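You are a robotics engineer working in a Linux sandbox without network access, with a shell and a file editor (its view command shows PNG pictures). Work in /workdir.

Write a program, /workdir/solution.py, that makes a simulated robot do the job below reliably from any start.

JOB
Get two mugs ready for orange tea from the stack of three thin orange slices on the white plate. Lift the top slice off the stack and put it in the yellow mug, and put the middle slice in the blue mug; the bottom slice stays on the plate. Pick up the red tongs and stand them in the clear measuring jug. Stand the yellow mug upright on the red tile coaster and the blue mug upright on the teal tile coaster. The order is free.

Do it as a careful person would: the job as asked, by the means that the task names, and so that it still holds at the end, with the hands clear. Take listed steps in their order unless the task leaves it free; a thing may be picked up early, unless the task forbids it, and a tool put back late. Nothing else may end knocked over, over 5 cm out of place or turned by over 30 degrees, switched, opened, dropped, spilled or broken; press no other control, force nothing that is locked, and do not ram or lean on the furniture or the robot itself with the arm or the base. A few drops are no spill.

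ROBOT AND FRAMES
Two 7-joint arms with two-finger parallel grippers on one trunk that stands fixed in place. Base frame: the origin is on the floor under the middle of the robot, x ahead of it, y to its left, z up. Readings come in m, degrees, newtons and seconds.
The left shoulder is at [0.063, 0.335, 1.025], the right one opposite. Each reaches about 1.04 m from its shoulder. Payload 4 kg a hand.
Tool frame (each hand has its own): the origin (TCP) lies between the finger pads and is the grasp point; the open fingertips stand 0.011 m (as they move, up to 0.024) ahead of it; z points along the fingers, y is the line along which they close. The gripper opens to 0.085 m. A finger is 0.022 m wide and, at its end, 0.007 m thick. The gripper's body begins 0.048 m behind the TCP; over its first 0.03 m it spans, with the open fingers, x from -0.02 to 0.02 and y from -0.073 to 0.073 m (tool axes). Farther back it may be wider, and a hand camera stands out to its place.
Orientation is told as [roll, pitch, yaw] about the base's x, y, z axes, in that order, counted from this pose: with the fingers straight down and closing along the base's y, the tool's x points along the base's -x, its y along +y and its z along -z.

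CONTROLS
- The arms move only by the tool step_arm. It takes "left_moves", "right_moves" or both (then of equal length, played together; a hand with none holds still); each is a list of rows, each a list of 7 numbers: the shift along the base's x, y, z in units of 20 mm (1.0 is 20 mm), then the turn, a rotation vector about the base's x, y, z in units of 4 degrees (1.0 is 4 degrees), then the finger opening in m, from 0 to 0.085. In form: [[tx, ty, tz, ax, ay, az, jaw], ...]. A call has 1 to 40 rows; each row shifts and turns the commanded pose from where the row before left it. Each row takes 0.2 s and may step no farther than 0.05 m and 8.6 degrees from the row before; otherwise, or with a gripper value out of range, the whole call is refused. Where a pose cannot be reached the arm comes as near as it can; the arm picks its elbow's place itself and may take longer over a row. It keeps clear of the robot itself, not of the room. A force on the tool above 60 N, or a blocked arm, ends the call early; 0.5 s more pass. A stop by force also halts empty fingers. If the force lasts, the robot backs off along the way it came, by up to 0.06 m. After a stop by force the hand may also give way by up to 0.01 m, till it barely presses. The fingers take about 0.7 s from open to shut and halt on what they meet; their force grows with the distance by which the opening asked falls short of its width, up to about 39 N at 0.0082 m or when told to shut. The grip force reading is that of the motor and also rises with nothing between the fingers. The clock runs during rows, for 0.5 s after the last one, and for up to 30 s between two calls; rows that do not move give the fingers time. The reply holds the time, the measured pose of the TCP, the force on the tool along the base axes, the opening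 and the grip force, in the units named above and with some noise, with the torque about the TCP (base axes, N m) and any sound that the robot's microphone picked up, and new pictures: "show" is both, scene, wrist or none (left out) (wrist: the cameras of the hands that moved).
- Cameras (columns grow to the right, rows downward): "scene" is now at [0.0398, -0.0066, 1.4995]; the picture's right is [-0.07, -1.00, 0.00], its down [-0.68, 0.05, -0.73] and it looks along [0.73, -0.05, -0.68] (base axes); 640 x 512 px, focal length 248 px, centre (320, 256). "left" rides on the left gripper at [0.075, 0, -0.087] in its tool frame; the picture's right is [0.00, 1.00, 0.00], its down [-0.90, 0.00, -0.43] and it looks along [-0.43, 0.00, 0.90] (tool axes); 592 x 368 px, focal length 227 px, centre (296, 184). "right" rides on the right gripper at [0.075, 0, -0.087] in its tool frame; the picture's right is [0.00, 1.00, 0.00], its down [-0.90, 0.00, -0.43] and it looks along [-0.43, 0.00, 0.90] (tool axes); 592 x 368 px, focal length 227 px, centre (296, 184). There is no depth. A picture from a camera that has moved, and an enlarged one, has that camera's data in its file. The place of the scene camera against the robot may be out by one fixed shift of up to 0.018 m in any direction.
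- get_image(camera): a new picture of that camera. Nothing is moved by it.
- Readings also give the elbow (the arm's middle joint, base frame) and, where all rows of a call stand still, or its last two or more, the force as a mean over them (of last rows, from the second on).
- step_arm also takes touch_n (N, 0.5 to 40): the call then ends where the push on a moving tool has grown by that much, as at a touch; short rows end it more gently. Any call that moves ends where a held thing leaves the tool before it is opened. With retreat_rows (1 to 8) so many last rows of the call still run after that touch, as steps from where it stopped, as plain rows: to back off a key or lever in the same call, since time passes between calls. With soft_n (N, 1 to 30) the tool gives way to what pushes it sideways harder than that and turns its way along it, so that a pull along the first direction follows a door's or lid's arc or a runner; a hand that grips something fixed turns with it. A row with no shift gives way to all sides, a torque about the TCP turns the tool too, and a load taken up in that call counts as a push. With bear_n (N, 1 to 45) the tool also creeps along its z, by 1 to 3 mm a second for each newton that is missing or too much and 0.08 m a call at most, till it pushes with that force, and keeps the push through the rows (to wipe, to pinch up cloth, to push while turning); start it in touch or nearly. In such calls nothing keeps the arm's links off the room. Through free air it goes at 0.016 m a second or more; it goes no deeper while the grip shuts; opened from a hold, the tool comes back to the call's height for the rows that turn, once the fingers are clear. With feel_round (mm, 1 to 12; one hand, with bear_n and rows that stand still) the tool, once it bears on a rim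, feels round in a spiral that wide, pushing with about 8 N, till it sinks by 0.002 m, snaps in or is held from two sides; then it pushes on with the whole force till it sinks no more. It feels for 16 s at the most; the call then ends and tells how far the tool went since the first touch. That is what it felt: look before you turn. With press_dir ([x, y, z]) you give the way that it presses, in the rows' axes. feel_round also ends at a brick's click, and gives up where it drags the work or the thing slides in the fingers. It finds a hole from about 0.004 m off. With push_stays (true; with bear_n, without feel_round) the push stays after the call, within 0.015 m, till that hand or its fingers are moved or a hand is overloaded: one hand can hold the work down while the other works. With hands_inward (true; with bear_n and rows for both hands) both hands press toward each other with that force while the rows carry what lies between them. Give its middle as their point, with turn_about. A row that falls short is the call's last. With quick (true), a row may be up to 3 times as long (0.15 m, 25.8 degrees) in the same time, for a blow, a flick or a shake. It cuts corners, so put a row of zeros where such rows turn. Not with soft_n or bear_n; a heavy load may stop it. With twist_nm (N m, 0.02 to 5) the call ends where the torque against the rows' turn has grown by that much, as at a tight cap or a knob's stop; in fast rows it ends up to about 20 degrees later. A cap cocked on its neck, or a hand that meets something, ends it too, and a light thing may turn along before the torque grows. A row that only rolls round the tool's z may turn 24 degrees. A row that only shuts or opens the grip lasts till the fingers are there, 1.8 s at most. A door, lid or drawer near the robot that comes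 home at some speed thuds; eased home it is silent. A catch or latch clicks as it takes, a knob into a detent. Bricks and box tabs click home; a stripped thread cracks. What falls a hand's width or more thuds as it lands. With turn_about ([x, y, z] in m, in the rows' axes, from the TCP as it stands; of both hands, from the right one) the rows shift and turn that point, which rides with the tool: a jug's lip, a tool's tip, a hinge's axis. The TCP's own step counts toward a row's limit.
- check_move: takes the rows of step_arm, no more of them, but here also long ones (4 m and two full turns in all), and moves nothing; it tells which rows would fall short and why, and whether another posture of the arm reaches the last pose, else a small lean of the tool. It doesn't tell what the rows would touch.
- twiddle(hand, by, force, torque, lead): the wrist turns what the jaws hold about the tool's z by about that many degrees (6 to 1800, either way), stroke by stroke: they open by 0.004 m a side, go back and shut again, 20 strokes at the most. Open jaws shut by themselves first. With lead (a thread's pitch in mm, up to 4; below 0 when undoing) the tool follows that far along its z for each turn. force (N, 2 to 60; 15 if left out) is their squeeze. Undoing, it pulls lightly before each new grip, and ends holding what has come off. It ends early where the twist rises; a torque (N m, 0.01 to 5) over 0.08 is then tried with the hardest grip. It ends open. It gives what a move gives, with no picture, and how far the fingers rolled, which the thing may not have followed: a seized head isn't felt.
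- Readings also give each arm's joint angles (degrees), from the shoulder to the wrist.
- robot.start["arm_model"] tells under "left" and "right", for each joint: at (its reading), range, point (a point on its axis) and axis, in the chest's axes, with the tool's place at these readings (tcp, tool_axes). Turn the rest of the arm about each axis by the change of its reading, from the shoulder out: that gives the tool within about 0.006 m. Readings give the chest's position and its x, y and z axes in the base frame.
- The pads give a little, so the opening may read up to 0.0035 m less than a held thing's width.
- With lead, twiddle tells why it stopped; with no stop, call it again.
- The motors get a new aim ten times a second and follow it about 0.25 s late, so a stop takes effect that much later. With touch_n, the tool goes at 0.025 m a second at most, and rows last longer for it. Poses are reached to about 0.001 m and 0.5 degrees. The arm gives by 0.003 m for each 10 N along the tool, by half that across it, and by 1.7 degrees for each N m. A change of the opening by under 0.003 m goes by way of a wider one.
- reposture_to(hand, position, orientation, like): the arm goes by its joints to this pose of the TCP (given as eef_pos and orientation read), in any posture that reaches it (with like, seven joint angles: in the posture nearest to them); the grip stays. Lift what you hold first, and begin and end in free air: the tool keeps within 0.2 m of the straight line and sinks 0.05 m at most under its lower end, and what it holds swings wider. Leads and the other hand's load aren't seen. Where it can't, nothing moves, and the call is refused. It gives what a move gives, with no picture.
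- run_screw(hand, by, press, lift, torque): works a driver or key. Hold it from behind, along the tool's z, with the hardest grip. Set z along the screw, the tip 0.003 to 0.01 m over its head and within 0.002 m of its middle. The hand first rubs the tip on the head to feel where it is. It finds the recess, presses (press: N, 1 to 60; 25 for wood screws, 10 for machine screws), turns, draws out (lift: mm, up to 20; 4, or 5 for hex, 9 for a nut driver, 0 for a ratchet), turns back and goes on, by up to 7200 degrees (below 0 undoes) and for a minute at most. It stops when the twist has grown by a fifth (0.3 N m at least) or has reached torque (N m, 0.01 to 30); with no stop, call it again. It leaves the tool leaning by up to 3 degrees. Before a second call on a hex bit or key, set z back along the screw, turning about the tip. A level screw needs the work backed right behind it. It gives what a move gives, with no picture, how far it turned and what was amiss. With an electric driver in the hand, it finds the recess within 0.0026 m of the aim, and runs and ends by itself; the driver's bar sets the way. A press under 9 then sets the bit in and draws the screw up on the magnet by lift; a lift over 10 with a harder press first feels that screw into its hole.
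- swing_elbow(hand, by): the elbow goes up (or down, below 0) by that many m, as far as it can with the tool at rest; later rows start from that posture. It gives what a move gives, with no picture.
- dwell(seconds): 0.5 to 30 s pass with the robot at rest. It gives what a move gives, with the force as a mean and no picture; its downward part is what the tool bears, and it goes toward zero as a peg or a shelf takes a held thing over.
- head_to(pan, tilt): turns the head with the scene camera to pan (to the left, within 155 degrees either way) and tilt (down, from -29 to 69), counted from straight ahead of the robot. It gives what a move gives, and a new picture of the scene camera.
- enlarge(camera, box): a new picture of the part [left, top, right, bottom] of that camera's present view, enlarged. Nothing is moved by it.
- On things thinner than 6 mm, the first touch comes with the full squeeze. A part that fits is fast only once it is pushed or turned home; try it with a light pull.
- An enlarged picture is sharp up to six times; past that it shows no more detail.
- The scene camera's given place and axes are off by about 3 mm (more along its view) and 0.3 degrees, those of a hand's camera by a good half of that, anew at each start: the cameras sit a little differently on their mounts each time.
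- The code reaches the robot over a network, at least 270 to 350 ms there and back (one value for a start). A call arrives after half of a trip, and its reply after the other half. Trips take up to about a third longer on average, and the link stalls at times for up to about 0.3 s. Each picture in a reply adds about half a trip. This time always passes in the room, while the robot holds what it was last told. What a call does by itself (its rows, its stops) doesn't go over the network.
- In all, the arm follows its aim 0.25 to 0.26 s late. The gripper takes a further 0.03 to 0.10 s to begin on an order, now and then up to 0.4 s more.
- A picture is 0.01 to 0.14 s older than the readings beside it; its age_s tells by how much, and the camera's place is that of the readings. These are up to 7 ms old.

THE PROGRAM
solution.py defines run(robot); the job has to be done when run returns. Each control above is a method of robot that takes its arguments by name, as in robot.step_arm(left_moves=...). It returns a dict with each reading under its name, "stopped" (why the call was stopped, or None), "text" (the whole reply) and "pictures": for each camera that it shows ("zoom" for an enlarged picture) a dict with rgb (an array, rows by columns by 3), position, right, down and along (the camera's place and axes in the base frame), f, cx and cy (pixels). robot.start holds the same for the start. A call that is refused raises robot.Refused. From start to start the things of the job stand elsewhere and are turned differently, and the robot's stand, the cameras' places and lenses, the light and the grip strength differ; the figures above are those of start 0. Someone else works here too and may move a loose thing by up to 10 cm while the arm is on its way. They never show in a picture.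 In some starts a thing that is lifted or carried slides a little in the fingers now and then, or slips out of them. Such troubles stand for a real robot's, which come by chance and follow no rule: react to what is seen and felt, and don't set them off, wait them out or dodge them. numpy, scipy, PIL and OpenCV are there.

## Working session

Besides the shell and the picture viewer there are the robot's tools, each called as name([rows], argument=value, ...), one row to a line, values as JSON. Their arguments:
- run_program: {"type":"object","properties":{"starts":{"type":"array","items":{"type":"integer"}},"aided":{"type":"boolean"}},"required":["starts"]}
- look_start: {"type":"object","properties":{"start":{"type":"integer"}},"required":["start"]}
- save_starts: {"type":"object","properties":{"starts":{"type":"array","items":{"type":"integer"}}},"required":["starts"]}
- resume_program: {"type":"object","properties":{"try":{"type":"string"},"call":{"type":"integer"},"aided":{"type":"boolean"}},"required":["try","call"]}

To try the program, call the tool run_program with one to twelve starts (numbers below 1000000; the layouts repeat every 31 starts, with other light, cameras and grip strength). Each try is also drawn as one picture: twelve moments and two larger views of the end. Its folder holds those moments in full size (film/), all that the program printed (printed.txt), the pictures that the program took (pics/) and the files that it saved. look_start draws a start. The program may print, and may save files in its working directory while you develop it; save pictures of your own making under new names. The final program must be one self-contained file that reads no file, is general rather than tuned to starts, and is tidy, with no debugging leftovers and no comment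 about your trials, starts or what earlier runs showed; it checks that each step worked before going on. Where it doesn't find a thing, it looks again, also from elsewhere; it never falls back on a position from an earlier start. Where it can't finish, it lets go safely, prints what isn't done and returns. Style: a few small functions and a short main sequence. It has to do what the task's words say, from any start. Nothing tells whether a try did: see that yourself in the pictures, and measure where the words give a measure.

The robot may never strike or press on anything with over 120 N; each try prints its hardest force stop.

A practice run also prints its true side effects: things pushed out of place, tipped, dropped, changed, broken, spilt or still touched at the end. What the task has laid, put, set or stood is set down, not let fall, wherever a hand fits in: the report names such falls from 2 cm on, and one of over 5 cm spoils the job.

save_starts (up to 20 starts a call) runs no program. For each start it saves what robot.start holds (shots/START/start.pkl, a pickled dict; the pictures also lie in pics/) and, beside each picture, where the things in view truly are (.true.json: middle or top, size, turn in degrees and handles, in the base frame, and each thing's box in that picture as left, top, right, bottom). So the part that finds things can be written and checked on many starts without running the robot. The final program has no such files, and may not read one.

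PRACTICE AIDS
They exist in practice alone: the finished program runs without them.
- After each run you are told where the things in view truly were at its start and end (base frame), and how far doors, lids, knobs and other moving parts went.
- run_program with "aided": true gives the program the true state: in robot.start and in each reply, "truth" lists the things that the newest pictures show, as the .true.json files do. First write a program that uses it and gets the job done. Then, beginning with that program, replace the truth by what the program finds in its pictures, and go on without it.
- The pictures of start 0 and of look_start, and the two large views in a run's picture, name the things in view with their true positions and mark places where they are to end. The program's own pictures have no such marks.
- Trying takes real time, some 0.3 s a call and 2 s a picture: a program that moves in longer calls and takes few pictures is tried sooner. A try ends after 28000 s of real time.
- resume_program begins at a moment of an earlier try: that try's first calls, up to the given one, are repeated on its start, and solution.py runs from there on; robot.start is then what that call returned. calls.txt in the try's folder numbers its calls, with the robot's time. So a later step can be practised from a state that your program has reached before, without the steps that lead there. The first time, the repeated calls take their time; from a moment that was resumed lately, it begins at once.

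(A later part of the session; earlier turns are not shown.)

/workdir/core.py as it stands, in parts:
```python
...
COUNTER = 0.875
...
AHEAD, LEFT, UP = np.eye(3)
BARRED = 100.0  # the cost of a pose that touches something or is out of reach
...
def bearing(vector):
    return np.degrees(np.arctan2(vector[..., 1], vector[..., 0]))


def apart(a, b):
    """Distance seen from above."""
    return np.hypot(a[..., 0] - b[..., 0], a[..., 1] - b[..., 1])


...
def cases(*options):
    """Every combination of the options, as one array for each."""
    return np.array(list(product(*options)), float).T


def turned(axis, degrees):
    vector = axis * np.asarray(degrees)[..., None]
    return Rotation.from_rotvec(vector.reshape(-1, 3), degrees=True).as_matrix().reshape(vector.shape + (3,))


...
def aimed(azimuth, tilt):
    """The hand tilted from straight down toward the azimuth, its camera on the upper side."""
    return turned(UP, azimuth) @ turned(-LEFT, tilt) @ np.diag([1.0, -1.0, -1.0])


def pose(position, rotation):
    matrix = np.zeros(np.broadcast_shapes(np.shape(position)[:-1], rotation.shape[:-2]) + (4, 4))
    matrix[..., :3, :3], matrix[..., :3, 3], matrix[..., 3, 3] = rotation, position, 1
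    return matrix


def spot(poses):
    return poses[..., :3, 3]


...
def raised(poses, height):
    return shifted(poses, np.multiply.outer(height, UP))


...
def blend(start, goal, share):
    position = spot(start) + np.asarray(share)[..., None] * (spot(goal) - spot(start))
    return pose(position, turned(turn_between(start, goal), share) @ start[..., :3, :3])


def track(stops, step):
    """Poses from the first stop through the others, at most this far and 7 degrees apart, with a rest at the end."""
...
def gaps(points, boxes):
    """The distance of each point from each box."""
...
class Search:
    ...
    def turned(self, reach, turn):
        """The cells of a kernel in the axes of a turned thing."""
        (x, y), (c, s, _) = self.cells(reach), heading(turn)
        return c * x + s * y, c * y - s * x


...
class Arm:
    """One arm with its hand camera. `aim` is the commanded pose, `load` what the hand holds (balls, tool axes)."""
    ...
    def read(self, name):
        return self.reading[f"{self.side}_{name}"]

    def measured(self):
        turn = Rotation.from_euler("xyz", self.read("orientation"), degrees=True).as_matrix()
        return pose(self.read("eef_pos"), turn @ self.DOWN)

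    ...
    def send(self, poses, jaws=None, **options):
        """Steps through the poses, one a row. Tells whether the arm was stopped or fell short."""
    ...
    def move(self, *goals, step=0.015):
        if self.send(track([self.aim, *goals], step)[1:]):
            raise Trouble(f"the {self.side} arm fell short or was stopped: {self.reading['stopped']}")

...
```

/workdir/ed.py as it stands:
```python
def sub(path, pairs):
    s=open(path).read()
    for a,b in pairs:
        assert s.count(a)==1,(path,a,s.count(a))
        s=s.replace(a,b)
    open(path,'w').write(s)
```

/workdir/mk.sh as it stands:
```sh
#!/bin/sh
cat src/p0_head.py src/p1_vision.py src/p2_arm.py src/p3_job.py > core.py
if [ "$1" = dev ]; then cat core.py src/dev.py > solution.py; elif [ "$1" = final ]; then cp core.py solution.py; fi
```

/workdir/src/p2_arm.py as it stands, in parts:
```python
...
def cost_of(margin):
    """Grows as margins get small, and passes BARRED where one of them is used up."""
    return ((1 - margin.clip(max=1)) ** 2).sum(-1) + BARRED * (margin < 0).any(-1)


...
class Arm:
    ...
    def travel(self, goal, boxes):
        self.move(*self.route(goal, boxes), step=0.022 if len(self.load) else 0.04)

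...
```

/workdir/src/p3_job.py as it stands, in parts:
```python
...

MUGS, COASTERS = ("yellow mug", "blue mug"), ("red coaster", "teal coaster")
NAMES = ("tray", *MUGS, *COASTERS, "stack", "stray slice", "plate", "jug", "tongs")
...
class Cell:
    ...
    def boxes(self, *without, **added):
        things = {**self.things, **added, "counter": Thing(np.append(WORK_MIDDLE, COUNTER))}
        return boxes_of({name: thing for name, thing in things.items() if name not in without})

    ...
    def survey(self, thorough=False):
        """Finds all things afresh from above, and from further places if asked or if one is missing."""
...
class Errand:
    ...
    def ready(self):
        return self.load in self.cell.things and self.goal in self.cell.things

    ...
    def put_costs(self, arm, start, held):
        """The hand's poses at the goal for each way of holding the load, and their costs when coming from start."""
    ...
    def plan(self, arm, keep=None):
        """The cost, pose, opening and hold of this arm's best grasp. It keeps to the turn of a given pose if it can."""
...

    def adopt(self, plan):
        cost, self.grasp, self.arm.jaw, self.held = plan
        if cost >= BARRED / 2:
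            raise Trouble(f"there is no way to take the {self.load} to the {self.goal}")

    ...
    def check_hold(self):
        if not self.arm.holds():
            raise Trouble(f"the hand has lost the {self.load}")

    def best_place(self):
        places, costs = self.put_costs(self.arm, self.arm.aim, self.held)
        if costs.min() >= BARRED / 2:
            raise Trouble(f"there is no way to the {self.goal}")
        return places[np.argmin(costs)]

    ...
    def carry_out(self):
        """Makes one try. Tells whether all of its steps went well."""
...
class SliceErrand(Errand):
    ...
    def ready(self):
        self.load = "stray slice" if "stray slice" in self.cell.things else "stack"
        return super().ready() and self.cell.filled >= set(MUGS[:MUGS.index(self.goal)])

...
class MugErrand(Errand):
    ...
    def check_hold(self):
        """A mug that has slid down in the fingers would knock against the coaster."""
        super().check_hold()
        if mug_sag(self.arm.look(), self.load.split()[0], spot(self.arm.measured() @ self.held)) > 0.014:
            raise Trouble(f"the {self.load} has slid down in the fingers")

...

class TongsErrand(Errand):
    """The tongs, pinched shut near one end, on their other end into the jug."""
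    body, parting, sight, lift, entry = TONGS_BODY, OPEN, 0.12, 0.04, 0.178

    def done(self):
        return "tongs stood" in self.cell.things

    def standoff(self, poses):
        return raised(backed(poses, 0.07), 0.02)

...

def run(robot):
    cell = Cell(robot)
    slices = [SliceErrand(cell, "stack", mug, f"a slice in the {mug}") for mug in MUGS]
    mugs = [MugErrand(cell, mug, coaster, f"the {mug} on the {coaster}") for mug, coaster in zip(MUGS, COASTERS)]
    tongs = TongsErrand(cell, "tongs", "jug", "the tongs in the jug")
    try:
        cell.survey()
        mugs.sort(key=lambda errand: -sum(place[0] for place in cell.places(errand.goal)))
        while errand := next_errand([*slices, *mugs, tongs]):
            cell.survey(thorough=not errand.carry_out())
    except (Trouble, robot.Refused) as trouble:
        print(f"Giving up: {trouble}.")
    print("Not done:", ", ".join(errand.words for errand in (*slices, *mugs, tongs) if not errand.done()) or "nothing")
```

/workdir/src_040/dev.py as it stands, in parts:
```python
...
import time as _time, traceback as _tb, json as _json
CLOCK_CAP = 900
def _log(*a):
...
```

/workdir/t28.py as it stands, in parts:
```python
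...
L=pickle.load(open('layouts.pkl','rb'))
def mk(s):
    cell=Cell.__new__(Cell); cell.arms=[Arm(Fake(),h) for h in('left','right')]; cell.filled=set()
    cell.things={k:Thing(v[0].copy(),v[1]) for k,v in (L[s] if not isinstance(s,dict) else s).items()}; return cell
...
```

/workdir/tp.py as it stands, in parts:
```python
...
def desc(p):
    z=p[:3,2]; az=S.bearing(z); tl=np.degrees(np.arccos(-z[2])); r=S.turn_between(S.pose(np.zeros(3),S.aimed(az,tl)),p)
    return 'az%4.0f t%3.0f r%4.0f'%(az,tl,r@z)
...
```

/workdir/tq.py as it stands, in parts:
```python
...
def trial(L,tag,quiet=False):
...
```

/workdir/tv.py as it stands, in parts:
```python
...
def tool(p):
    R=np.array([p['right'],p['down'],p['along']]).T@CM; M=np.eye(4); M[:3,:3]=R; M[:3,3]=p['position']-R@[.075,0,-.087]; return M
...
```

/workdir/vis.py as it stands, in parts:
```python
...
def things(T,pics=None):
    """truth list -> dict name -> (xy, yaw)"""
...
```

```bash
cd /workdir && python3 - <<'E'
from ed import sub
sub('src/p3_job.py',[
('''    def adopt(self, plan):
''','''    def possible(self):
        return any(self.plan(arm)[0] < BARRED / 2 for arm in self.cell.arms)

    def adopt(self, plan):
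'''),
('''class TongsErrand(Errand):
''','''class RelayErrand(MugErrand):
    """A mug to a free place in the middle of the counter, where both arms reach it."""
    MIDDLE = np.array([0.62, 0.0, COUNTER])

    def done(self):
        return apart(self.cell.things[self.load].at, self.MIDDLE) < 0.2

    def targets(self):
        x, y, turn = cases(np.linspace(-0.1, 0.1, 5), np.linspace(-0.15, 0.15, 7), range(0, 360, 30))
        feet = self.MIDDLE + np.c_[x, y, 0 * x]
        crowding = cost_of((gaps(feet, self.cell.boxes(self.load, "counter")) - 0.085) / 0.06)
        return pose(feet, turned(UP, turn)), crowding + 3 * apart(feet, self.MIDDLE)

    def deliver(self):
        place = self.best_place()
        self.arm.travel(raised(place, self.entry), self.cell.boxes(self.load))
        self.check_hold()
        return place


class TongsErrand(Errand):
'''),
('''def run(robot):
''','''def attend(cell, errand):
    """Tries the errand and surveys the outcome. Where no arm can do it, its mug is first brought nearer."""
    for mug in {errand.load, errand.goal} & set(MUGS):
        relay = RelayErrand(cell, mug, "counter's middle", f"the {mug} within reach")
        if not relay.done() and not errand.possible():
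            cell.survey(thorough=not relay.carry_out())
    if errand.ready():
        cell.survey(thorough=not errand.carry_out())


def run(robot):
'''),
('''            cell.survey(thorough=not errand.carry_out())
    except''','''            attend(cell, errand)
    except''')])
sub('src/dev.py',[("CLOCK_CAP = 900","CLOCK_CAP = 1000")])
E
./mk.sh dev; cat > t30.py <<'E'
from t28 import *
import time
cell=mk(20); r=RelayErrand(cell,'yellow mug','m',''); t=time.time()
for a in cell.arms:
    pl=r.plan(a); P,c=r.put_costs(a,pl[1],pl[3]); f=P[np.argmin(c)]@pl[3]; print(a.side,pl[0],desc(pl[1]),desc(P[np.argmin(c)]),spot(f),bearing(f[:3,0]),time.time()-t)
    if pl[0]<50: M={**L[20],'yellow mug':(spot(f),bearing(f[:3,0]))}
import tq; tq.trial(M,'20r')
E
python3 t30.py | cut -c1-190
```

```text
left 0.6824515684565627 az -36 t 35 r   0 az -54 t 35 r   0 [0.67  0.1   0.875] -30.000000000000025 0.8801677227020264
right 3.0304120039402376 az  24 t 77 r   0 az -24 t 77 r  -0 [0.62  0.15  0.875] -59.999999999999986 1.6327884197235107
20r stack yellow r 1.0 az  15 t 20 r   0 | az  15 t 28 r  -0 rise 0.07 len 0.40 xmin 0.62 | J2 49 J3 18 J5 25 J6 30 J7 41 gap 0.24 clear 0.024 -0.001 0.6s
20r stack blue m r 0.9 az -15 t 20 r  -0 | az -15 t 20 r   0 rise 0.08 len 0.54 xmin 0.51 | J2 51 J3 10 J5 24 J6 30 J7 65 gap 0.22 clear 0.021 0.000 0.6s
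20r yellow red co l 5.4 az -96 t 77 r  -0 | az -24 t 77 r   0 rise 0.00 len 0.42 xmin 0.74 | J2 75 J3 58 J5 132 J6 14 J7 143 gap 0.02 clear 0.032 0.007 0.5s !!! link
20r blue m teal c r 5.8 az -48 t 77 r  -0 | az   8 t 77 r  -0 rise 0.00 len 0.50 xmin 0.69 | J2 77 J3 54 J5 134 J6 7 J7 152 gap 0.09 clear 0.032 0.007 0.4s (back short)
20r tongs jug l 2.8 az -18 t 25 r   0 | az  90 t 48 r-180 rise 0.29 len 0.55 xmin 0.60 HINGE roll 0 | J2 58 J3 22 J5 54 J6 31 J7 92 gap 0.11 clear 0.025 -0.000 0.6s
```

run_program(starts=[51,82,113,144,52,83,114], aided=true)

```text
start 51: the program ran to its end; ended at 1012 s after 326 calls; force stops 0; side effects: none; picture: runs/042_start51/film.png
truly, at the start (base frame, m): orange slice middle [0.754, -0.16, 0.9], turned 90.0 degrees; mug middle [0.699, 0.399, 0.92], turned -8.0 degrees; orange slice middle [0.754, -0.16, 0.892], turned 90.0 degrees; mug middle [0.581, -0.046, 0.92], turned -48.0 degrees; tongs middle [0.811, 0.534, 0.89], turned 161.0 degrees; measuring jug middle [0.504, 0.539, 0.947], turned -163.0 degrees; tile coaster middle [1.036, 0.122, 0.879], turned -92.0 degrees; tile coaster middle [1.009, -0.004, 0.879], turned 94.0 degrees
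truly, at the end (base frame, m): orange slice middle [0.669, 0.099, 0.885], turned 91.0 degrees; mug middle [0.685, 0.091, 0.92], turned -26.0 degrees; mug middle [0.584, -0.047, 0.92], turned -47.0 degrees; tongs middle [0.504, 0.575, 1.006], turned 88.0 degrees; measuring jug middle [0.504, 0.538, 0.947], turned -163.0 degrees; tile coaster middle [1.036, 0.122, 0.879], turned -92.0 degrees; tile coaster middle [1.009, -0.004, 0.879], turned 94.0 degrees; coffee bag middle [0.62, -0.79, 0.937], turned 75.0 degrees; fruit plate middle [0.771, -0.13, 0.884], turned 90.0 degrees; orange slice middle [0.754, -0.16, 0.884], turned 90.0 degrees; gift basket middle [0.7, -1.0, 0.897], turned 94.0 degrees; plate drawer middle [0.665, 0.094, 0.64], slid to 0.0 (shut 0.0, open 0.425); wrapped papaya gift soap middle [0.79, -0.81, 0.885], turned -165.0 degrees
truly, parts that move: linen top drawer slides from 0 (shut) to 425 (open) mm: 0 at the start, 0 to 0 on the way, 0 at the end; plate drawer slides from 0 (shut) to 425 (open) mm: 0 at the start, 0 to 0 on the way, 0 at the end
Trouble: the left arm fell short or was stopped: stopped in row 10 (left hand): the arm was blocked; the commanded pose is now the measured one.
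Trouble: the yellow mug finds nothing to rest on.
Trouble: the left arm fell short or was stopped: stopped in row 10 (left hand): the arm was blocked; the commanded pose is now the measured one.
Trouble: the right arm fell short or was stopped: stopped in row 10 (right hand): the arm was blocked; the commanded pose is now the measured one.
Trouble: the blue mug finds nothing to rest on.
Trouble: the left arm fell short or was stopped: stopped in row 12 (left hand): the arm was blocked; the commanded pose is now the measured one.
cap

start 82: the program ran to its end; ended at 517 s after 177 calls; force stops 0; side effects: none; picture: runs/042_start82/film.png
truly, at the start (base frame, m): orange slice middle [0.754, -0.16, 0.9], turned 90.0 degrees; mug middle [0.7, 0.399, 0.92], turned -8.0 degrees; orange slice middle [0.754, -0.16, 0.892], turned 90.0 degrees; mug middle [0.581, -0.046, 0.92], turned -48.0 degrees; tongs middle [0.811, 0.534, 0.89], turned 161.0 degrees; measuring jug middle [0.504, 0.539, 0.947], turned -163.0 degrees; tile coaster middle [1.036, 0.122, 0.879], turned -92.0 degrees; tile coaster middle [1.009, -0.004, 0.879], turned 94.0 degrees
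truly, at the end (base frame, m): mug middle [1.045, 0.136, 0.928], turned 62.0 degrees; mug middle [1.026, -0.001, 0.928], turned 11.0 degrees; tongs middle [0.503, 0.575, 1.006], turned 89.0 degrees; measuring jug middle [0.504, 0.539, 0.947], turned -163.0 degrees; tile coaster middle [1.036, 0.122, 0.879], turned -92.0 degrees; tile coaster middle [1.009, -0.004, 0.879], turned 94.0 degrees; repellent bottle middle [0.58, 0.835, 0.953], turned 16.0 degrees; hand gel bottle middle [0.585, 0.76, 0.975], turned -18.0 degrees; candle jar lid middle [0.675, 0.82, 0.97], turned 90.0 degrees; coffee bag middle [0.62, -0.79, 0.937], turned 75.0 degrees; tea tin lid middle [0.652, 0.74, 0.948], turned 90.0 degrees; citronella candle jar middle [0.675, 0.82, 0.925], turned 90.0 degrees; tea tin middle [0.652, 0.74, 0.914], turned 90.0 degrees; rattan tray middle [0.72, 0.79, 0.902], turned -180.0 degrees; gift basket middle [0.7, -1.0, 0.897], turned 94.0 degrees; wrapped papaya gift soap middle [0.79, -0.81, 0.885], turned -165.0 degrees
truly, parts that move: linen top drawer slides from 0 (shut) to 425 (open) mm: 0 at the start, 0 to 0 on the way, 0 at the end; plate drawer slides from 0 (shut) to 425 (open) mm: 0 at the start, 0 to 0 on the way, 0 at the end
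Not done: nothing

start 113: the program ran to its end; ended at 1007 s after 321 calls; force stops 0; side effects: none; picture: runs/042_start113/film.png
truly, at the start (base frame, m): orange slice middle [0.754, -0.16, 0.9], turned 90.0 degrees; mug middle [0.7, 0.399, 0.92], turned -8.0 degrees; orange slice middle [0.754, -0.16, 0.892], turned 90.0 degrees; mug middle [0.581, -0.046, 0.92], turned -48.0 degrees; tongs middle [0.811, 0.534, 0.89], turned 161.0 degrees; measuring jug middle [0.504, 0.539, 0.947], turned -163.0 degrees; tile coaster middle [1.036, 0.122, 0.879], turned -92.0 degrees; tile coaster middle [1.009, -0.004, 0.879], turned 94.0 degrees
truly, at the end (base frame, m): mug middle [0.688, 0.097, 0.92], turned -24.0 degrees; mug middle [1.022, -0.009, 0.928], turned -14.0 degrees; tongs middle [0.506, 0.575, 1.006], turned 92.0 degrees; measuring jug middle [0.504, 0.538, 0.947], turned -163.0 degrees; tile coaster middle [1.036, 0.122, 0.879], turned -92.0 degrees; tile coaster middle [1.009, -0.004, 0.879], turned 94.0 degrees; fruit plate middle [0.771, -0.13, 0.884], turned 90.0 degrees; coffee bag middle [0.62, -0.79, 0.937], turned 75.0 degrees; orange slice middle [0.754, -0.16, 0.884], turned 90.0 degrees; gift basket middle [0.7, -1.0, 0.897], turned 94.0 degrees; plate drawer middle [0.665, 0.093, 0.64], slid to 0.0 (shut 0.0, open 0.425); wrapped papaya gift soap middle [0.79, -0.81, 0.885], turned -165.0 degrees
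truly, parts that move: linen top drawer slides from 0 (shut) to 425 (open) mm: 0 at the start, 0 to 0 on the way, 0 at the end; plate drawer slides from 0 (shut) to 425 (open) mm: 0 at the start, 0 to 0 on the way, 0 at the end
Trouble: the yellow mug finds nothing to rest on.
Trouble: the left arm fell short or was stopped: stopped in row 23 (left hand): the arm was blocked; the commanded pose is now the measured one.
Trouble: the left arm fell short or was stopped: stopped in row 23 (left hand): the arm was blocked; the commanded pose is now the measured one.
Trouble: the blue mug finds nothing to rest on.
Trouble: the yellow mug finds nothing to rest on.
cap

start 144: the program ran to its end; ended at 672 s after 219 calls; force stops 0; side effects: none; picture: runs/042_start144/film.png
truly, at the start (base frame, m): orange slice middle [0.754, -0.16, 0.9], turned 90.0 degrees; mug middle [0.7, 0.399, 0.92], turned -8.0 degrees; orange slice middle [0.754, -0.16, 0.892], turned 90.0 degrees; mug middle [0.581, -0.046, 0.92], turned -48.0 degrees; tongs middle [0.811, 0.534, 0.89], turned 161.0 degrees; measuring jug middle [0.504, 0.539, 0.947], turned -163.0 degrees; tile coaster middle [1.036, 0.122, 0.879], turned -92.0 degrees; tile coaster middle [1.009, -0.004, 0.879], turned 94.0 degrees
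truly, at the end (base frame, m): mug middle [1.037, 0.103, 0.928], turned -83.0 degrees; mug middle [1.026, -0.001, 0.928], turned 12.0 degrees; tongs middle [0.502, 0.574, 1.006], turned 92.0 degrees; measuring jug middle [0.504, 0.539, 0.947], turned -163.0 degrees; tile coaster middle [1.036, 0.122, 0.879], turned -92.0 degrees; tile coaster middle [1.009, -0.004, 0.879], turned 94.0 degrees; repellent bottle middle [0.58, 0.835, 0.953], turned 16.0 degrees; hand gel bottle middle [0.585, 0.76, 0.975], turned -18.0 degrees; candle jar lid middle [0.675, 0.82, 0.97], turned 90.0 degrees; coffee bag middle [0.62, -0.79, 0.937], turned 75.0 degrees; tea tin lid middle [0.652, 0.74, 0.948], turned 90.0 degrees; citronella candle jar middle [0.675, 0.82, 0.925], turned 90.0 degrees; tea tin middle [0.652, 0.74, 0.914], turned 90.0 degrees; rattan tray middle [0.72, 0.79, 0.902], turned -180.0 degrees; gift basket middle [0.7, -1.0, 0.897], turned 94.0 degrees; wrapped papaya gift soap middle [0.79, -0.81, 0.885], turned -165.0 degrees
truly, parts that move: plate drawer slides from 0 (shut) to 425 (open) mm: 0 at the start, 0 to 0 on the way, 0 at the end; cutlery top drawer slides from 0 (shut) to 425 (open) mm: 0 at the start, 0 to 0 on the way, 0 at the end; linen top drawer slides from 0 (shut) to 425 (open) mm: 0 at the start, 0 to 0 on the way, 0 at the end
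Trouble: the left arm fell short or was stopped: stopped in row 23 (left hand): the arm was blocked; the commanded pose is now the measured one.
Trouble: the yellow mug finds nothing to rest on.
Not done: nothing

start 52: the program ran to its end; ended at 424 s after 152 calls; force stops 0; side effects: none; picture: runs/042_start52/film.png
truly, at the start (base frame, m): orange slice middle [0.734, -0.31, 0.9], turned 90.0 degrees; mug middle [0.626, 0.058, 0.92], turned -179.0 degrees; orange slice middle [0.734, -0.31, 0.892], turned 90.0 degrees; mug middle [0.546, -0.088, 0.92], turned 96.0 degrees; tongs middle [0.908, 0.278, 0.89], turned -161.0 degrees; measuring jug middle [0.652, 0.225, 0.947], turned -167.0 degrees; tile coaster middle [0.972, 0.101, 0.879], turned 5.0 degrees; tile coaster middle [0.803, -0.027, 0.879], turned -141.0 degrees
truly, at the end (base frame, m): orange slice middle [0.969, 0.102, 0.893], turned 70.0 degrees; mug middle [0.952, 0.109, 0.928], turned 157.0 degrees; orange slice middle [0.801, -0.024, 0.893], turned 64.0 degrees; mug middle [0.806, -0.008, 0.928], turned 72.0 degrees; tongs middle [0.691, 0.203, 1.006], turned -70.0 degrees; measuring jug middle [0.652, 0.225, 0.947], turned -167.0 degrees; tile coaster middle [0.972, 0.101, 0.879], turned 5.0 degrees; tile coaster middle [0.803, -0.027, 0.879], turned -141.0 degrees; coffee bag middle [0.62, -0.94, 0.937], turned 75.0 degrees; repellent bottle middle [0.58, 0.685, 0.953], turned 16.0 degrees; candle jar lid middle [0.675, 0.67, 0.97], turned 90.0 degrees; hand gel bottle middle [0.585, 0.61, 0.975], turned -18.0 degrees; citronella candle jar middle [0.675, 0.67, 0.925], turned 90.0 degrees; tea tin lid middle [0.652, 0.59, 0.948], turned 90.0 degrees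; tea tin middle [0.652, 0.59, 0.914], turned 90.0 degrees; rattan tray middle [0.72, 0.64, 0.902], turned -180.0 degrees
truly, parts that move: plate drawer slides from 0 (shut) to 425 (open) mm: 0 at the start, 0 to 0 on the way, 0 at the end
Not done: nothing

start 83: the program ran to its end; ended at 1002 s after 314 calls; force stops 0; side effects: none; picture: runs/042_start83/film.png
truly, at the start (base frame, m): orange slice middle [0.734, -0.31, 0.9], turned 90.0 degrees; mug middle [0.626, 0.058, 0.92], turned -179.0 degrees; orange slice middle [0.734, -0.31, 0.892], turned 90.0 degrees; mug middle [0.546, -0.088, 0.92], turned 96.0 degrees; tongs middle [0.908, 0.278, 0.89], turned -161.0 degrees; measuring jug middle [0.652, 0.225, 0.947], turned -167.0 degrees; tile coaster middle [0.972, 0.101, 0.879], turned 5.0 degrees; tile coaster middle [0.803, -0.027, 0.879], turned -141.0 degrees
truly, at the end (base frame, m): orange slice middle [0.734, -0.309, 0.9], turned 90.0 degrees; mug middle [0.955, 0.108, 0.928], turned 157.0 degrees; orange slice middle [0.734, -0.31, 0.892], turned 90.0 degrees; mug middle [0.807, -0.009, 0.928], turned 75.0 degrees; tongs middle [0.69, 0.203, 1.006], turned -71.0 degrees; measuring jug middle [0.652, 0.225, 0.947], turned -167.0 degrees; tile coaster middle [0.972, 0.101, 0.879], turned 5.0 degrees; tile coaster middle [0.803, -0.027, 0.879], turned -141.0 degrees; hand gel bottle middle [0.585, 0.61, 0.975], turned -18.0 degrees; tea tin lid middle [0.652, 0.59, 0.948], turned 90.0 degrees
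truly, parts that move: plate drawer slides from 0 (shut) to 425 (open) mm: 0 at the start, 0 to 0 on the way, 0 at the end
Trouble: the slice is not between the fingers.
Trouble: the slice is not between the fingers.
Trouble: the slice is not between the fingers.
Trouble: the left arm fell short or was stopped: stopped in row 8 (left hand): the held thing left the tool; the commanded pose is now the measured one.
Trouble: there is no way to take the yellow mug to the counter's middle.
Trouble: there is no way to take the stack to the yellow mug.
Trouble: there is no way to take the yellow mug to the counter's middle.
Trouble: there is no way to take the stack to the yellow mug.
Trouble: there is no way to take the yellow mug to the counter's middle.
Trouble: there is no way to take the stack to the yellow mug.
Trouble: there is no way to take the yellow mug to the counter's middle.
Trouble: there is no way to take the stack to the yellow mug.
cap

start 114: the program ran to its end; ended at 730 s after 250 calls; force stops 0; side effects: none; picture: runs/042_start114/film.png
truly, at the start (base frame, m): orange slice middle [0.734, -0.31, 0.9], turned 90.0 degrees; mug middle [0.626, 0.058, 0.92], turned -179.0 degrees; orange slice middle [0.734, -0.31, 0.892], turned 90.0 degrees; mug middle [0.546, -0.088, 0.92], turned 96.0 degrees; tongs middle [0.909, 0.278, 0.89], turned -161.0 degrees; measuring jug middle [0.652, 0.225, 0.947], turned -167.0 degrees; tile coaster middle [0.972, 0.101, 0.879], turned 5.0 degrees; tile coaster middle [0.803, -0.027, 0.879], turned -141.0 degrees
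truly, at the end (base frame, m): orange slice middle [0.97, 0.101, 0.893], turned 70.0 degrees; mug middle [0.954, 0.107, 0.928], turned 157.0 degrees; orange slice middle [0.805, -0.025, 0.893], turned 98.0 degrees; mug middle [0.81, -0.009, 0.928], turned 73.0 degrees; tongs middle [0.691, 0.203, 1.006], turned -70.0 degrees; measuring jug middle [0.652, 0.225, 0.947], turned -167.0 degrees; tile coaster middle [0.972, 0.101, 0.879], turned 5.0 degrees; tile coaster middle [0.803, -0.027, 0.879], turned -141.0 degrees; coffee bag middle [0.62, -0.94, 0.937], turned 75.0 degrees; repellent bottle middle [0.58, 0.685, 0.953], turned 16.0 degrees; candle jar lid middle [0.675, 0.67, 0.97], turned 90.0 degrees; hand gel bottle middle [0.585, 0.61, 0.975], turned -18.0 degrees; citronella candle jar middle [0.675, 0.67, 0.925], turned 90.0 degrees; tea tin lid middle [0.652, 0.59, 0.948], turned 90.0 degrees; tea tin middle [0.652, 0.59, 0.914], turned 90.0 degrees; rattan tray middle [0.72, 0.64, 0.902], turned -180.0 degrees
truly, parts that move: plate drawer slides from 0 (shut) to 425 (open) mm: 0 at the start, 0 to 0 on the way, 0 at the end
Trouble: the slice is not between the fingers.
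Trouble: the right arm fell short or was stopped: stopped in row 2 (right hand): the held thing left the tool; the commanded pose is now the measured one.
Trouble: the slice is not between the fingers.
Not done: nothing
```

```bash
cd /workdir; cat > pinch.sh <<'E'
for d in runs/$1_*; do echo -n "${d#runs/}: "; grep -h "jaw 0.05[4-7] \|ERRAND\|TROUBLE" $d/log.txt | awk '$4==2 || $1=="ERRAND" || $1=="TROUBLE"' | sed -E 's/.*jaw 0.0(5[0-9]) w 0.0([0-9.]*) g ([0-9.]*).*(left the tool).*/\1:\2:\3L/; s/.*jaw 0.0(5[0-9]) w 0.0([0-9.]*) g ([0-9.]*).*/\1:\2:\3/; s/ERRAND a slice in the (.).*/|S\1/; s/ERRAND the (.).*/|\1/; s/TROUBLE.*left the tool.*/LOST/; s/TROUBLE.*/T/' | tr '\n' ' '; echo -n " gmax "; grep -o "jaw 0.000 w 0.07[0-9]* g [0-9.]*" $d/log.txt | head -1 | awk '{print $6}'; done
E
sh pinch.sh 042; awk '/ERRAND the yellow mug on/{n++} n>=1 && n<=2' runs/042_start51/log.txt | grep -v "^    F\|both\|T orange\|T tile" | sed 's/stopped in row/STOP/; s/; the commanded.*//' | cut -c1-175 | head -60
```

```text
042_start113: |y |Sy 57:567:4.5 |Sb 57:566:3.9 |y T |y T |y T |b T |b |t |y T |y  gmax 39.8
042_start114: |Sy 57:575:1.7 |Sb 57:568:0.1L 57:566:0.6 T |Sb 56:574:1.9 LOST |Sb 56:562:0.8 56:568:1.0 T |y |b |t |Sb 56:564:1.9L  gmax 042_start144: |Sy 57:568:1.4L |Sb 57:566:4.3 |y T |y T |y |b |t  gmax 35.4
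042_start51: |y |Sy 57:577:3.0 |Sb 57:573:3.7 |y T |y T |y T |b T |b T |b T |t |y  gmax 33.0
042_start52: |Sy 57:576:2.3 |Sb 57:573:2.0 |y |b |t  gmax 042_start82: |y |Sy 57:579:1.7 |Sb 57:577:2.3 |y |b |t  gmax 20.7
042_start83: |Sy 57:567:0.0L 57:570:0.1 T |Sy 56:609:0.0L 56:566:0.1 T |Sy 56:562:0.0L 56:561:0.1 T |y |b |t LOST |t |y T |Sy T T |y T |Sy T T |y T |Sy T T |y T |Sy T T  gmax 34.1
ERRAND the yellow mug on the red coaster
  PLAN left 6.13 [0.671 0.097 0.953] az-72 t70 xaz-72 0.1s
  PLAN right 214.51 [0.671 0.097 0.953] az-24 t70 xaz-24 0.1s
94 t266 reposture_to left J [-49 16 1 80 -0 30 0] [0.4999, 0.8498, 1.22] 
95 t272 l 24  [0.649 0.152 1.061] err [-4.2 1.2 1.1] jaw 0.085 w 0.0852 g 0.1 F [-0 1 -0] J [-43 53 -60 88 -35 42 101] 
96 t275 swing_elbow left J [-19 39 -12 89 -72 67 122] [0.6489, 0.1519, 1.0614] 
97 t276 l 1 look [0.649 0.152 1.061] err [-4.1 1.6 1.2] jaw 0.085 w 0.0852 g 0.2 F [1 -0 -1] J [-19 39 -12 89 -72 67 122] 
  PLAN left 6.13 [0.672 0.097 0.953] az-72 t70 xaz-72 0.1s
98 t281 l 19 touch [0.657 0.148 0.972] err [-0.8 -0.4 -0.2] jaw 0.085 w 0.0852 g 0.0 F [0 -0 1] J [-19 48 -13 91 -75 63 134] 
99 t282 l 1 look [0.657 0.149 0.972] err [-0.8 -0.3 0.1] jaw 0.085 w 0.0852 g 0.0 F [-0 0 0] J [-19 48 -13 91 -75 63 134] 
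  PLAN left 6.13 [0.671 0.097 0.953] az-72 t70 xaz-72 0.1s
100 t283 l 2  [0.652 0.151 0.973] err [-1.4 -0.0 -0.5] jaw 0.085 w 0.0852 g 0.0 F [0 -0 0] J [-19 47 -13 92 -75 63 134] 
101 t285 l 6 touch [0.66  0.133 0.967] err [-1.3 0.2 -0.5] jaw 0.085 w 0.0852 g 0.1 F [0 -0 -0] J [-17 48 -14 91 -76 61 134] 
102 t288 l 10 touch [0.672 0.096 0.952] err [-0.5 -0.7 -1.8] jaw 0.085 w 0.0852 g 0.1 F [0 -0 -0] J [-14 51 -15 90 -79 57 135] 
103 t290 l 2  [0.672 0.097 0.952] err [-0.7 -0.4 -1.5] jaw 0.000 w 0.0796 g 32.7 F [1 0 0] J [-14 51 -15 90 -79 57 135] 
104 t292 l 6  [0.672 0.096 0.993] err [-0.2 -1.3 -0.1] jaw 0.000 w 0.0796 g 32.4 F [0 -1 -3] J [-13 46 -14 89 -77 59 130] 
      T mug [0.687, 0.091, 0.962] yaw -26.0 tilt 0 [0.916, 1.007] tool [-26.3 -12.7 19.5]
105 t293 l 1 look [0.672 0.096 0.993] err [-0.2 -1.3 -0.5] jaw 0.000 w 0.0796 g 32.0 F [0 0 -3] J [-13 47 -14 89 -77 59 130] 
  V mug_sag 0.000
  PLACE [1.036 0.122 0.961] az-24 t70 xaz-24 0.0s
106 t296 l 11  [0.882 0.146 0.991] err [-0.8 -1.5 -2.3] jaw 0.000 w 0.0796 g 32.7 F [1 -0 -3] J [-7 56 -11 66 -88 37 116] 
      T mug [0.898, 0.148, 0.959] yaw 3.0 tilt 0 [0.914, 1.004] tool [-26.5 -12.6 20.3]
107 t297 l 1 look [0.882 0.146 0.991] err [-0.9 -1.4 -2.1] jaw 0.000 w 0.0796 g 33.0 F [0 1 -3] J [-7 56 -10 66 -88 37 116] 
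  V mug_sag 0.000
108 t298 l 1 look [0.882 0.146 0.991] err [-0.9 -1.4 -2.3] jaw 0.000 w 0.0796 g 32.8 F [0 1 -3] J [-7 56 -10 66 -88 37 116] 
  PLACE [1.035 0.121 0.961] az-24 t70 xaz-24 0.0s
109 t302 l 10  [1.032 0.121 0.961] err [-3.2 0.0 -32.3] jaw 0.000 w 0.0796 g 32.5 F [0 1 -1] J [11 75 17 26 -74 23 62] STOP 10 (left hand): the arm was blocked
      T mug [1.045, 0.129, 0.928] yaw 23.0 tilt 2 [0.881, 0.975] tool [-27.0 -12.8 20.4]
TROUBLE the left arm fell short or was stopped: STOP 10 (left hand): the arm was blocked
110 t307 l 18  [0.673 0.1   0.998] err [2.3 2.7 4.8] jaw 0.000 w 0.0796 g 32.3 F [0 -1 -3] J [-20 48 -25 88 -70 53 127] 
      T mug [0.688, 0.095, 0.966] yaw -26.0 tilt 0 [0.92, 1.011] tool [-26.7 -12.3 19.6]
111 t311 l 20 touch [0.67  0.098 0.952] err [1.7 2.9 13.9] jaw 0.000 w 0.0796 g 32.5 F [-1 -0 -3] J [-20 53 -26 90 -72 51 134] STOP 18 (left hand): the force on the tool chang
      T mug [0.685, 0.092, 0.92] yaw -26.0 tilt 0 [0.875, 0.965] tool [-26.9 -12.1 20.2]
112 t313 l 2  [0.67  0.098 0.952] err [0.1 0.0 0.2] jaw 0.085 w 0.0852 g 0.1 F [0 0 -1] J [-20 53 -26 90 -72 51 134] 
113 t315 l 7  [0.654 0.15  0.972] err [0.8 -1.1 -0.9] jaw 0.085 w 0.0852 g 0.0 F [-0 0 -0] J [-26 50 -25 92 -69 56 132] 
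114 t317 l 7  [0.653 0.149 1.06 ] err [0.3 -2.4 -0.1] jaw 0.085 w 0.0852 g 0.0 F [-0 1 -0] J [-26 41 -25 88 -66 60 120] 
115 t323 l 24  [0.497 0.85  1.22 ] err [-2.7 -0.5 0.0] jaw 0.085 w 0.0852 g 0.1 F [1 0 0] J [-26 16 33 82 -24 30 18] 
END False
SURVEY {'thorough': True}
116 t328 reposture_to left J [-1 9 2 60 -0 103 2] [0.46, 0.3398, 1.2502] 
117 t333 reposture_to right J [-4 9 -3 60 0 103 1] [0.4593, -0.3395, 1.2499] 
122 t348 reposture_to left J [-2 9 -1 60 0 103 2] [0.4598, 0.3396, 1.2503] 
123 t353 reposture_to right J [-3 9 -1 60 -0 103 2] [0.4597, -0.3399, 1.25] 
ERRAND the yellow mug on the red coaster
  PLAN left 9.44 [0.669 0.098 0.953] az12 t70 xaz12 0.1s
  PLAN right 214.62 [0.669 0.098 0.953] az-12 t77 xaz-12 0.1s
127 t366 reposture_to left J [-49 16 1 80 -1 29 0] [0.4993, 0.8499, 1.2204] 
128 t373 l 31  [0.614 0.087 1.062] err [0.8 0.5 1.5] jaw 0.085 w 0.0852 g 0.0 F [0 0 0] J [96 53 83 112 11 4 -70] 
129 t378 swing_elbow left J [71 30 33 111 93 40 -137] [0.6147, 0.0873, 1.0616] 
130 t379 l 1 look [0.614 0.087 1.061] err [1.1 0.5 1.4] jaw 0.085 w 0.0852 g 0.1 F [0 1 -0] J [72 30 33 111 93 40 -137] 
  PLAN left 9.37 [0.671 0.101 0.953] az12 t70 xaz12 0.0s
131 t384 l 19 touch [0.615 0.088 0.972] err [0.7 -0.1 -0.2] jaw 0.085 w 0.0852 g 0.1 F [-0 -0 0] J [68 40 29 115 106 42 -158] 
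132 t385 l 1 look [0.615 0.088 0.972] err [0.6 -0.3 -0.0] jaw 0.085 w 0.0852 g 0.0 F [1 -0 -0] J [68 40 29 115 106 42 -158] 
  PLAN left 9.38 [0.671 0.1   0.953] az12 t70 xaz12 0.1s
133 t386 l 2  [0.617 0.088 0.973] err [0.8 -0.8 -0.4] jaw 0.085 w 0.0852 g 0.0 F [0 -0 -0] J [68 40 29 115 106 41 -158] 
134 t388 l 5 touch [0.634 0.093 0.967] err [0.5 -0.1 -0.5] jaw 0.085 w 0.0852 g 0.0 F [-0 1 0] J [66 42 30 113 108 40 -160] 
135 t391 l 10 touch [0.671 0.1   0.953] err [0.2 -0.5 -0.7] jaw 0.085 w 0.0852 g 0.1 F [0 1 0] J [61 45 29 109 112 38 -162] 
136 t393 l 2  [0.67  0.1   0.953] err [-0.0 -0.5 -0.4] jaw 0.000 w 0.0771 g 33.4 F [0 -0 0] J [61 45 29 109 112 38 -162] 
137 t395 l 6  [0.671 0.099 0.994] err [0.4 -1.7 0.2] jaw 0.000 w 0.0771 g 32.3 F [1 1 -2] J [63 41 32 108 106 35 -153] 
      T mug [0.686, 0.091, 0.961] yaw -26.0 tilt 0 [0.916, 1.006] tool [-26.3 10.6 23.6]
```

```bash
cd /workdir && for s in 51 82 113 144; do echo == $s; grep -E "^[0-9]+ t[0-9]+ [lr] [0-9]+ \w* \[ ?(0\.9[6-9]|1\.0)|PLACE \[ ?1\.0" runs/042_start$s/log.txt | grep -v "look" | uniq | sed 's/stopped in row/STOP/; s/; the commanded.*//; s/jaw [0-9.]* w [0-9.]* //; s/(left hand): the//; s/(right hand): the//' | cut -c1-135 | grep -v PLACE; done; grep -n -i "blocked" runs/042_start51/calls.txt | head -3 | cut -c1-400
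```

```text
== 51
109 t302 l 10  [1.032 0.121 0.961] err [-3.2 0.0 -32.3] g 32.5 F [0 1 -1] J [11 75 17 26 -74 23 62] STOP 10  arm was blocked
142 t405 l 8  [1.037 0.121 0.97 ] err [0.0 -0.1 -22.7] g 32.8 F [0 0 -3] J [17 73 22 29 132 -12 -152] 
143 t409 l 10 touch [1.038 0.121 0.961] err [0.8 -0.2 -7.5] g 32.9 F [0 1 -2] J [16 74 20 30 130 -10 -148] 
176 t514 l 10  [1.038 0.12  0.962] err [0.6 -1.4 -31.5] g 32.8 F [0 0 -2] J [9 75 -16 28 38 10 -24] STOP 10  arm was blocked
209 t624 r 10  [ 1.01  -0.006  0.961] err [0.0 -0.7 -31.7] g 32.3 F [-1 -0 -1] J [26 76 12 30 80 12 -95] STOP 10  arm was blocked
242 t734 l 12  [ 1.006 -0.004  0.972] err [-3.2 0.0 -20.7] g 32.6 F [0 0 -5] J [5 82 -58 30 -98 -6 155] 
243 t738 l 10 touch [ 1.01  -0.003  0.961] err [-1.9 0.9 -5.8] g 33.1 F [0 -1 -2] J [6 84 -58 29 -97 -5 155] 
276 t846 l 12  [ 1.007 -0.007  0.962] err [-2.1 -2.7 -31.3] g 32.7 F [-1 -0 -1] J [9 79 -33 29 150 -3 -116] STOP 12  arm was blocked
== 82
109 t299 l 10  [1.035 0.118 0.991] err [-1.4 -1.6 -2.3] g 20.9 F [0 -0 -3] J [29 79 53 30 -176 -11 122] 
110 t303 l 16 touch [1.036 0.12  0.961] err [-1.4 -1.6 12.6] g 20.6 F [-1 0 -1] J [28 80 45 30 -146 -11 99] STOP 14  force on the tool 
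111 t304 l 2  [1.036 0.12  0.961] err [0.0 0.0 0.0] g 0.0 F [0 0 0] J [28 80 45 30 -146 -11 99] 
112 t307 l 7  [0.978 0.117 0.974] err [0.5 0.6 -0.3] g 0.0 F [0 -0 0] J [42 76 63 54 -148 3 86] 
113 t309 l 7  [0.978 0.115 1.059] err [0.1 -0.9 -1.2] g 0.0 F [1 -0 -0] J [37 65 46 51 -136 -6 93] 
136 t388 r 8  [ 1.008 -0.006  0.983] err [-0.8 -1.4 -9.9] g 20.8 F [0 0 -3] J [29 74 28 34 105 1 -133] 
137 t392 r 14 touch [ 1.01  -0.004  0.961] err [0.3 -0.4 5.4] g 20.5 F [-1 -0 -1] J [25 76 14 33 119 7 -134] STOP 14  force on the tool
138 t393 r 2  [ 1.01  -0.004  0.962] err [0.0 0.1 0.2] g 0.1 F [0 -0 0] J [25 76 14 33 119 7 -134] 
== 113
109 t307 l 10  [1.032 0.125 0.973] err [-1.5 0.2 -20.3] g 39.5 F [0 -0 -4] J [3 78 -4 23 -77 27 87] 
110 t311 l 10 touch [1.036 0.126 0.961] err [0.8 1.2 -5.7] g 38.7 F [0 0 -2] J [2 81 -6 21 -77 27 88] 
143 t421 l 23  [1.033 0.12  0.964] err [-0.1 -1.0 -28.6] g 36.6 F [0 -1 -2] J [11 75 17 26 -74 23 63] STOP 23  arm was blocked
176 t529 l 23  [1.033 0.122 0.964] err [0.4 0.5 -28.7] g 39.0 F [0 0 -2] J [8 74 -4 28 140 -14 -133] STOP 23  arm was blocked
209 t635 r 12  [ 1.006 -0.004  0.973] err [0.0 1.0 -19.9] g 39.8 F [-0 0 -3] J [6 81 -38 23 148 -17 -107] 
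210 t639 r 11 touch [ 1.007 -0.006  0.962] err [1.3 0.2 -4.2] g 39.7 F [0 -1 -3] J [6 82 -41 23 146 -16 -103] 
243 t749 r 10  [ 1.006 -0.006  0.986] err [-0.2 -1.2 -7.0] g 39.6 F [-1 -0 -2] J [34 79 70 28 101 -21 -166] 
244 t752 r 15 touch [ 1.006 -0.004  0.962] err [-0.3 0.0 9.0] g 38.6 F [1 -0 -1] J [34 81 68 29 98 -18 -163] STOP 14  force on the tool
245 t754 r 2  [ 1.006 -0.004  0.962] err [0.0 0.0 0.0] g 0.0 F [0 0 0] J [34 81 68 29 98 -18 -163] 
300 t922 l 8  [1.032 0.122 0.971] err [-1.0 0.6 -22.3] g 38.9 F [-1 -0 -4] J [14 74 -14 33 108 21 -100] 
301 t926 l 10 touch [1.033 0.12  0.963] err [-0.7 0.1 -5.3] g 39.8 F [1 0 -3] J [14 75 -12 33 111 21 -104] 
== 144
84 t244 l 23  [1.034 0.122 0.962] err [-2.2 0.2 -30.9] g 36.0 F [1 -0 -2] J [-1 82 -59 23 42 18 16] STOP 23  arm was blocked
117 t347 l 8  [1.034 0.119 0.98 ] err [-0.7 -0.7 -12.6] g 35.3 F [-0 0 -4] J [-3 81 -53 27 176 -12 -122] 
118 t351 l 13 touch [1.036 0.122 0.962] err [0.6 0.8 3.1] g 35.6 F [-0 -1 -3] J [-3 82 -45 27 146 -11 -98] 
151 t455 l 8  [1.034 0.118 0.983] err [-0.7 -1.6 -9.6] g 35.7 F [0 0 -4] J [-4 81 -54 27 176 -11 -121] 
152 t459 l 14 touch [1.037 0.12  0.961] err [0.9 -2.0 5.7] g 35.7 F [1 -1 -0] J [-3 82 -47 27 149 -11 -99] STOP 14  force on the tool c
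153 t461 l 2  [1.037 0.12  0.961] err [0.0 0.0 0.1] g 0.0 F [1 -0 -0] J [-3 82 -47 27 149 -11 -99] 
154 t463 l 7  [0.986 0.148 0.975] err [0.6 0.5 0.4] g 0.0 F [0 -0 0] J [-15 79 -64 51 151 2 -86] 
155 t465 l 7  [0.985 0.147 1.06 ] err [0.4 -0.5 -0.5] g 0.2 F [1 -1 -0] J [-11 67 -47 48 139 -5 -94] 
178 t540 r 10  [ 1.008 -0.005  0.983] err [0.2 0.2 -9.7] g 35.8 F [-0 -0 -4] J [29 74 29 34 116 1 -145] 
179 t544 r 14 touch [ 1.008 -0.005  0.961] err [0.5 0.6 5.4] g 35.7 F [-0 -0 1] J [25 75 13 34 126 8 -141] STOP 14  force on the tool c
180 t546 r 2  [ 1.008 -0.005  0.961] err [-0.1 0.0 0.0] g 0.0 F [0 0 0] J [25 75 13 34 126 8 -141] 
```

```bash
cd /workdir && cat > far_h.py <<'E'

def run(robot):
    arm = Arm(robot, "left"); arm.jaw = 0.0; home = arm.aim
    goal = pose(np.array([1.035, 0.121, 1.02]), aimed(-24, 70))
    def show(tag):
        print(tag, np.round(spot(arm.measured()), 3), "err", np.round(1000 * (spot(arm.measured()) - spot(want))).astype(int), "Fz %.0f" % arm.read("force")[2],
              np.round(arm.read("joint angles")).astype(int), (arm.reading["stopped"] or "")[28:50])
    home = raised(home, 0.03); arm.move(home)
    for step in (0.004, 0.01, 0.022):
        for share in ((0.6, 0.8, 0.9, 1) if step == 0.004 else (1,)):
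            want = blend(home, goal, share)
            arm.send(track([arm.aim, want], step)[1:]); show("%.3f %.1f" % (step, share))
        for _ in range(2):
            arm.send(np.stack([arm.aim] * 8)); show("   wait")
        want = home; arm.send(track([arm.aim, want], 0.015)[1:]); show("   back")
E
cat core.py far_h.py > solution.py
```

```text
(no output)
```

resume_program(try="042_start51", call=108, aided=true)

```text
start 51: the program ran to its end; ended at 347 s after 16 calls; force stops 0; side effects: mug is still touched; picture: runs/043_start51/film.png
truly, at the start (base frame, m): orange slice middle [0.754, -0.16, 0.9], turned 90.0 degrees; mug middle [0.699, 0.399, 0.92], turned -8.0 degrees; orange slice middle [0.754, -0.16, 0.892], turned 90.0 degrees; mug middle [0.581, -0.046, 0.92], turned -48.0 degrees; tongs middle [0.811, 0.534, 0.89], turned 161.0 degrees; measuring jug middle [0.504, 0.539, 0.947], turned -163.0 degrees; tile coaster middle [1.036, 0.122, 0.879], turned -92.0 degrees; tile coaster middle [1.009, -0.004, 0.879], turned 94.0 degrees
truly, at the end (base frame, m): orange slice middle [0.881, 0.146, 0.955], turned 119.0 degrees; mug middle [0.898, 0.147, 0.99], turned 3.0 degrees; mug middle [0.581, -0.046, 0.92], turned -48.0 degrees; tongs middle [0.811, 0.534, 0.89], turned 161.0 degrees; measuring jug middle [0.504, 0.539, 0.947], turned -163.0 degrees; tile coaster middle [1.036, 0.122, 0.879], turned -92.0 degrees; tile coaster middle [1.009, -0.004, 0.879], turned 94.0 degrees; coffee bag middle [0.62, -0.79, 0.937], turned 75.0 degrees; fruit plate middle [0.771, -0.13, 0.884], turned 90.0 degrees; orange slice middle [0.754, -0.16, 0.884], turned 90.0 degrees; gift basket middle [0.7, -1.0,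 0.897], turned 94.0 degrees; plate drawer middle [0.665, 0.094, 0.64], slid to 0.0 (shut 0.0, open 0.425); wrapped papaya gift soap middle [0.79, -0.81, 0.885], turned -165.0 degrees
truly, parts that move: linen top drawer slides from 0 (shut) to 425 (open) mm: 0 at the start, 0 to 0 on the way, 0 at the end; plate drawer slides from 0 (shut) to 425 (open) mm: 0 at the start, 0 to 0 on the way, 0 at the end
0.004 0.6 [0.973 0.133 1.022] err [-1  2  2] Fz -2 [  3  62  -2  47 -80  26  90] 
0.004 0.8 [1.004 0.128 1.023] err [0 2 3] Fz -2 [  7  66   6  37 -74  25  75] 
0.004 0.9 [1.019 0.126 1.022] err [-1  3  2] Fz -3 [  8  68  10  31 -71  25  67] 
0.004 1.0 [1.033 0.122 0.961] err [ -2   2 -59] Fz -2 [ 10  76  18  21 -65  27  52] : the arm was blocked;
   wait [1.033 0.123 0.961] err [ -2   2 -59] Fz -2 [ 10  76  18  21 -64  27  52] 
   wait [1.033 0.123 0.961] err [ -2   2 -59] Fz -3 [ 10  76  18  21 -64  27  52] 
   back [0.883 0.145 1.02 ] err [ 1 -1  0] Fz -3 [-11  55 -20  65 -76  32 108] 
0.010 1.0 [1.034 0.119 0.996] err [  0  -2 -24] Fz -3 [  9  74  12  22 -60  25  53] 
   wait [1.033 0.119 0.96 ] err [ -2  -2 -60] Fz -2 [  9  76  11  22 -59  24  53] : the arm was blocked;
   wait [1.033 0.12  0.96 ] err [ -2  -1 -60] Fz -2 [  9  76  12  22 -59  24  52] 
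   back [0.883 0.147 1.019] err [ 1  1 -1] Fz -3 [-15  57 -29  64 -67  28 105] 
0.022 1.0 [1.034 0.121 0.96 ] err [ -1   0 -60] Fz -2 [ 10  76  14  22 -61  25  52] : the arm was blocked;
   wait [1.034 0.122 0.96 ] err [ -1   1 -60] Fz -2 [  9  76  13  22 -61  25  52] : the arm was blocked;
   wait [1.034 0.122 0.96 ] err [ -1   1 -60] Fz -2 [  9  76  14  22 -61  25  52] 
   back [0.882 0.145 1.021] err [ 0 -1  0] Fz -4 [-14  56 -28  65 -70  28 106]
```

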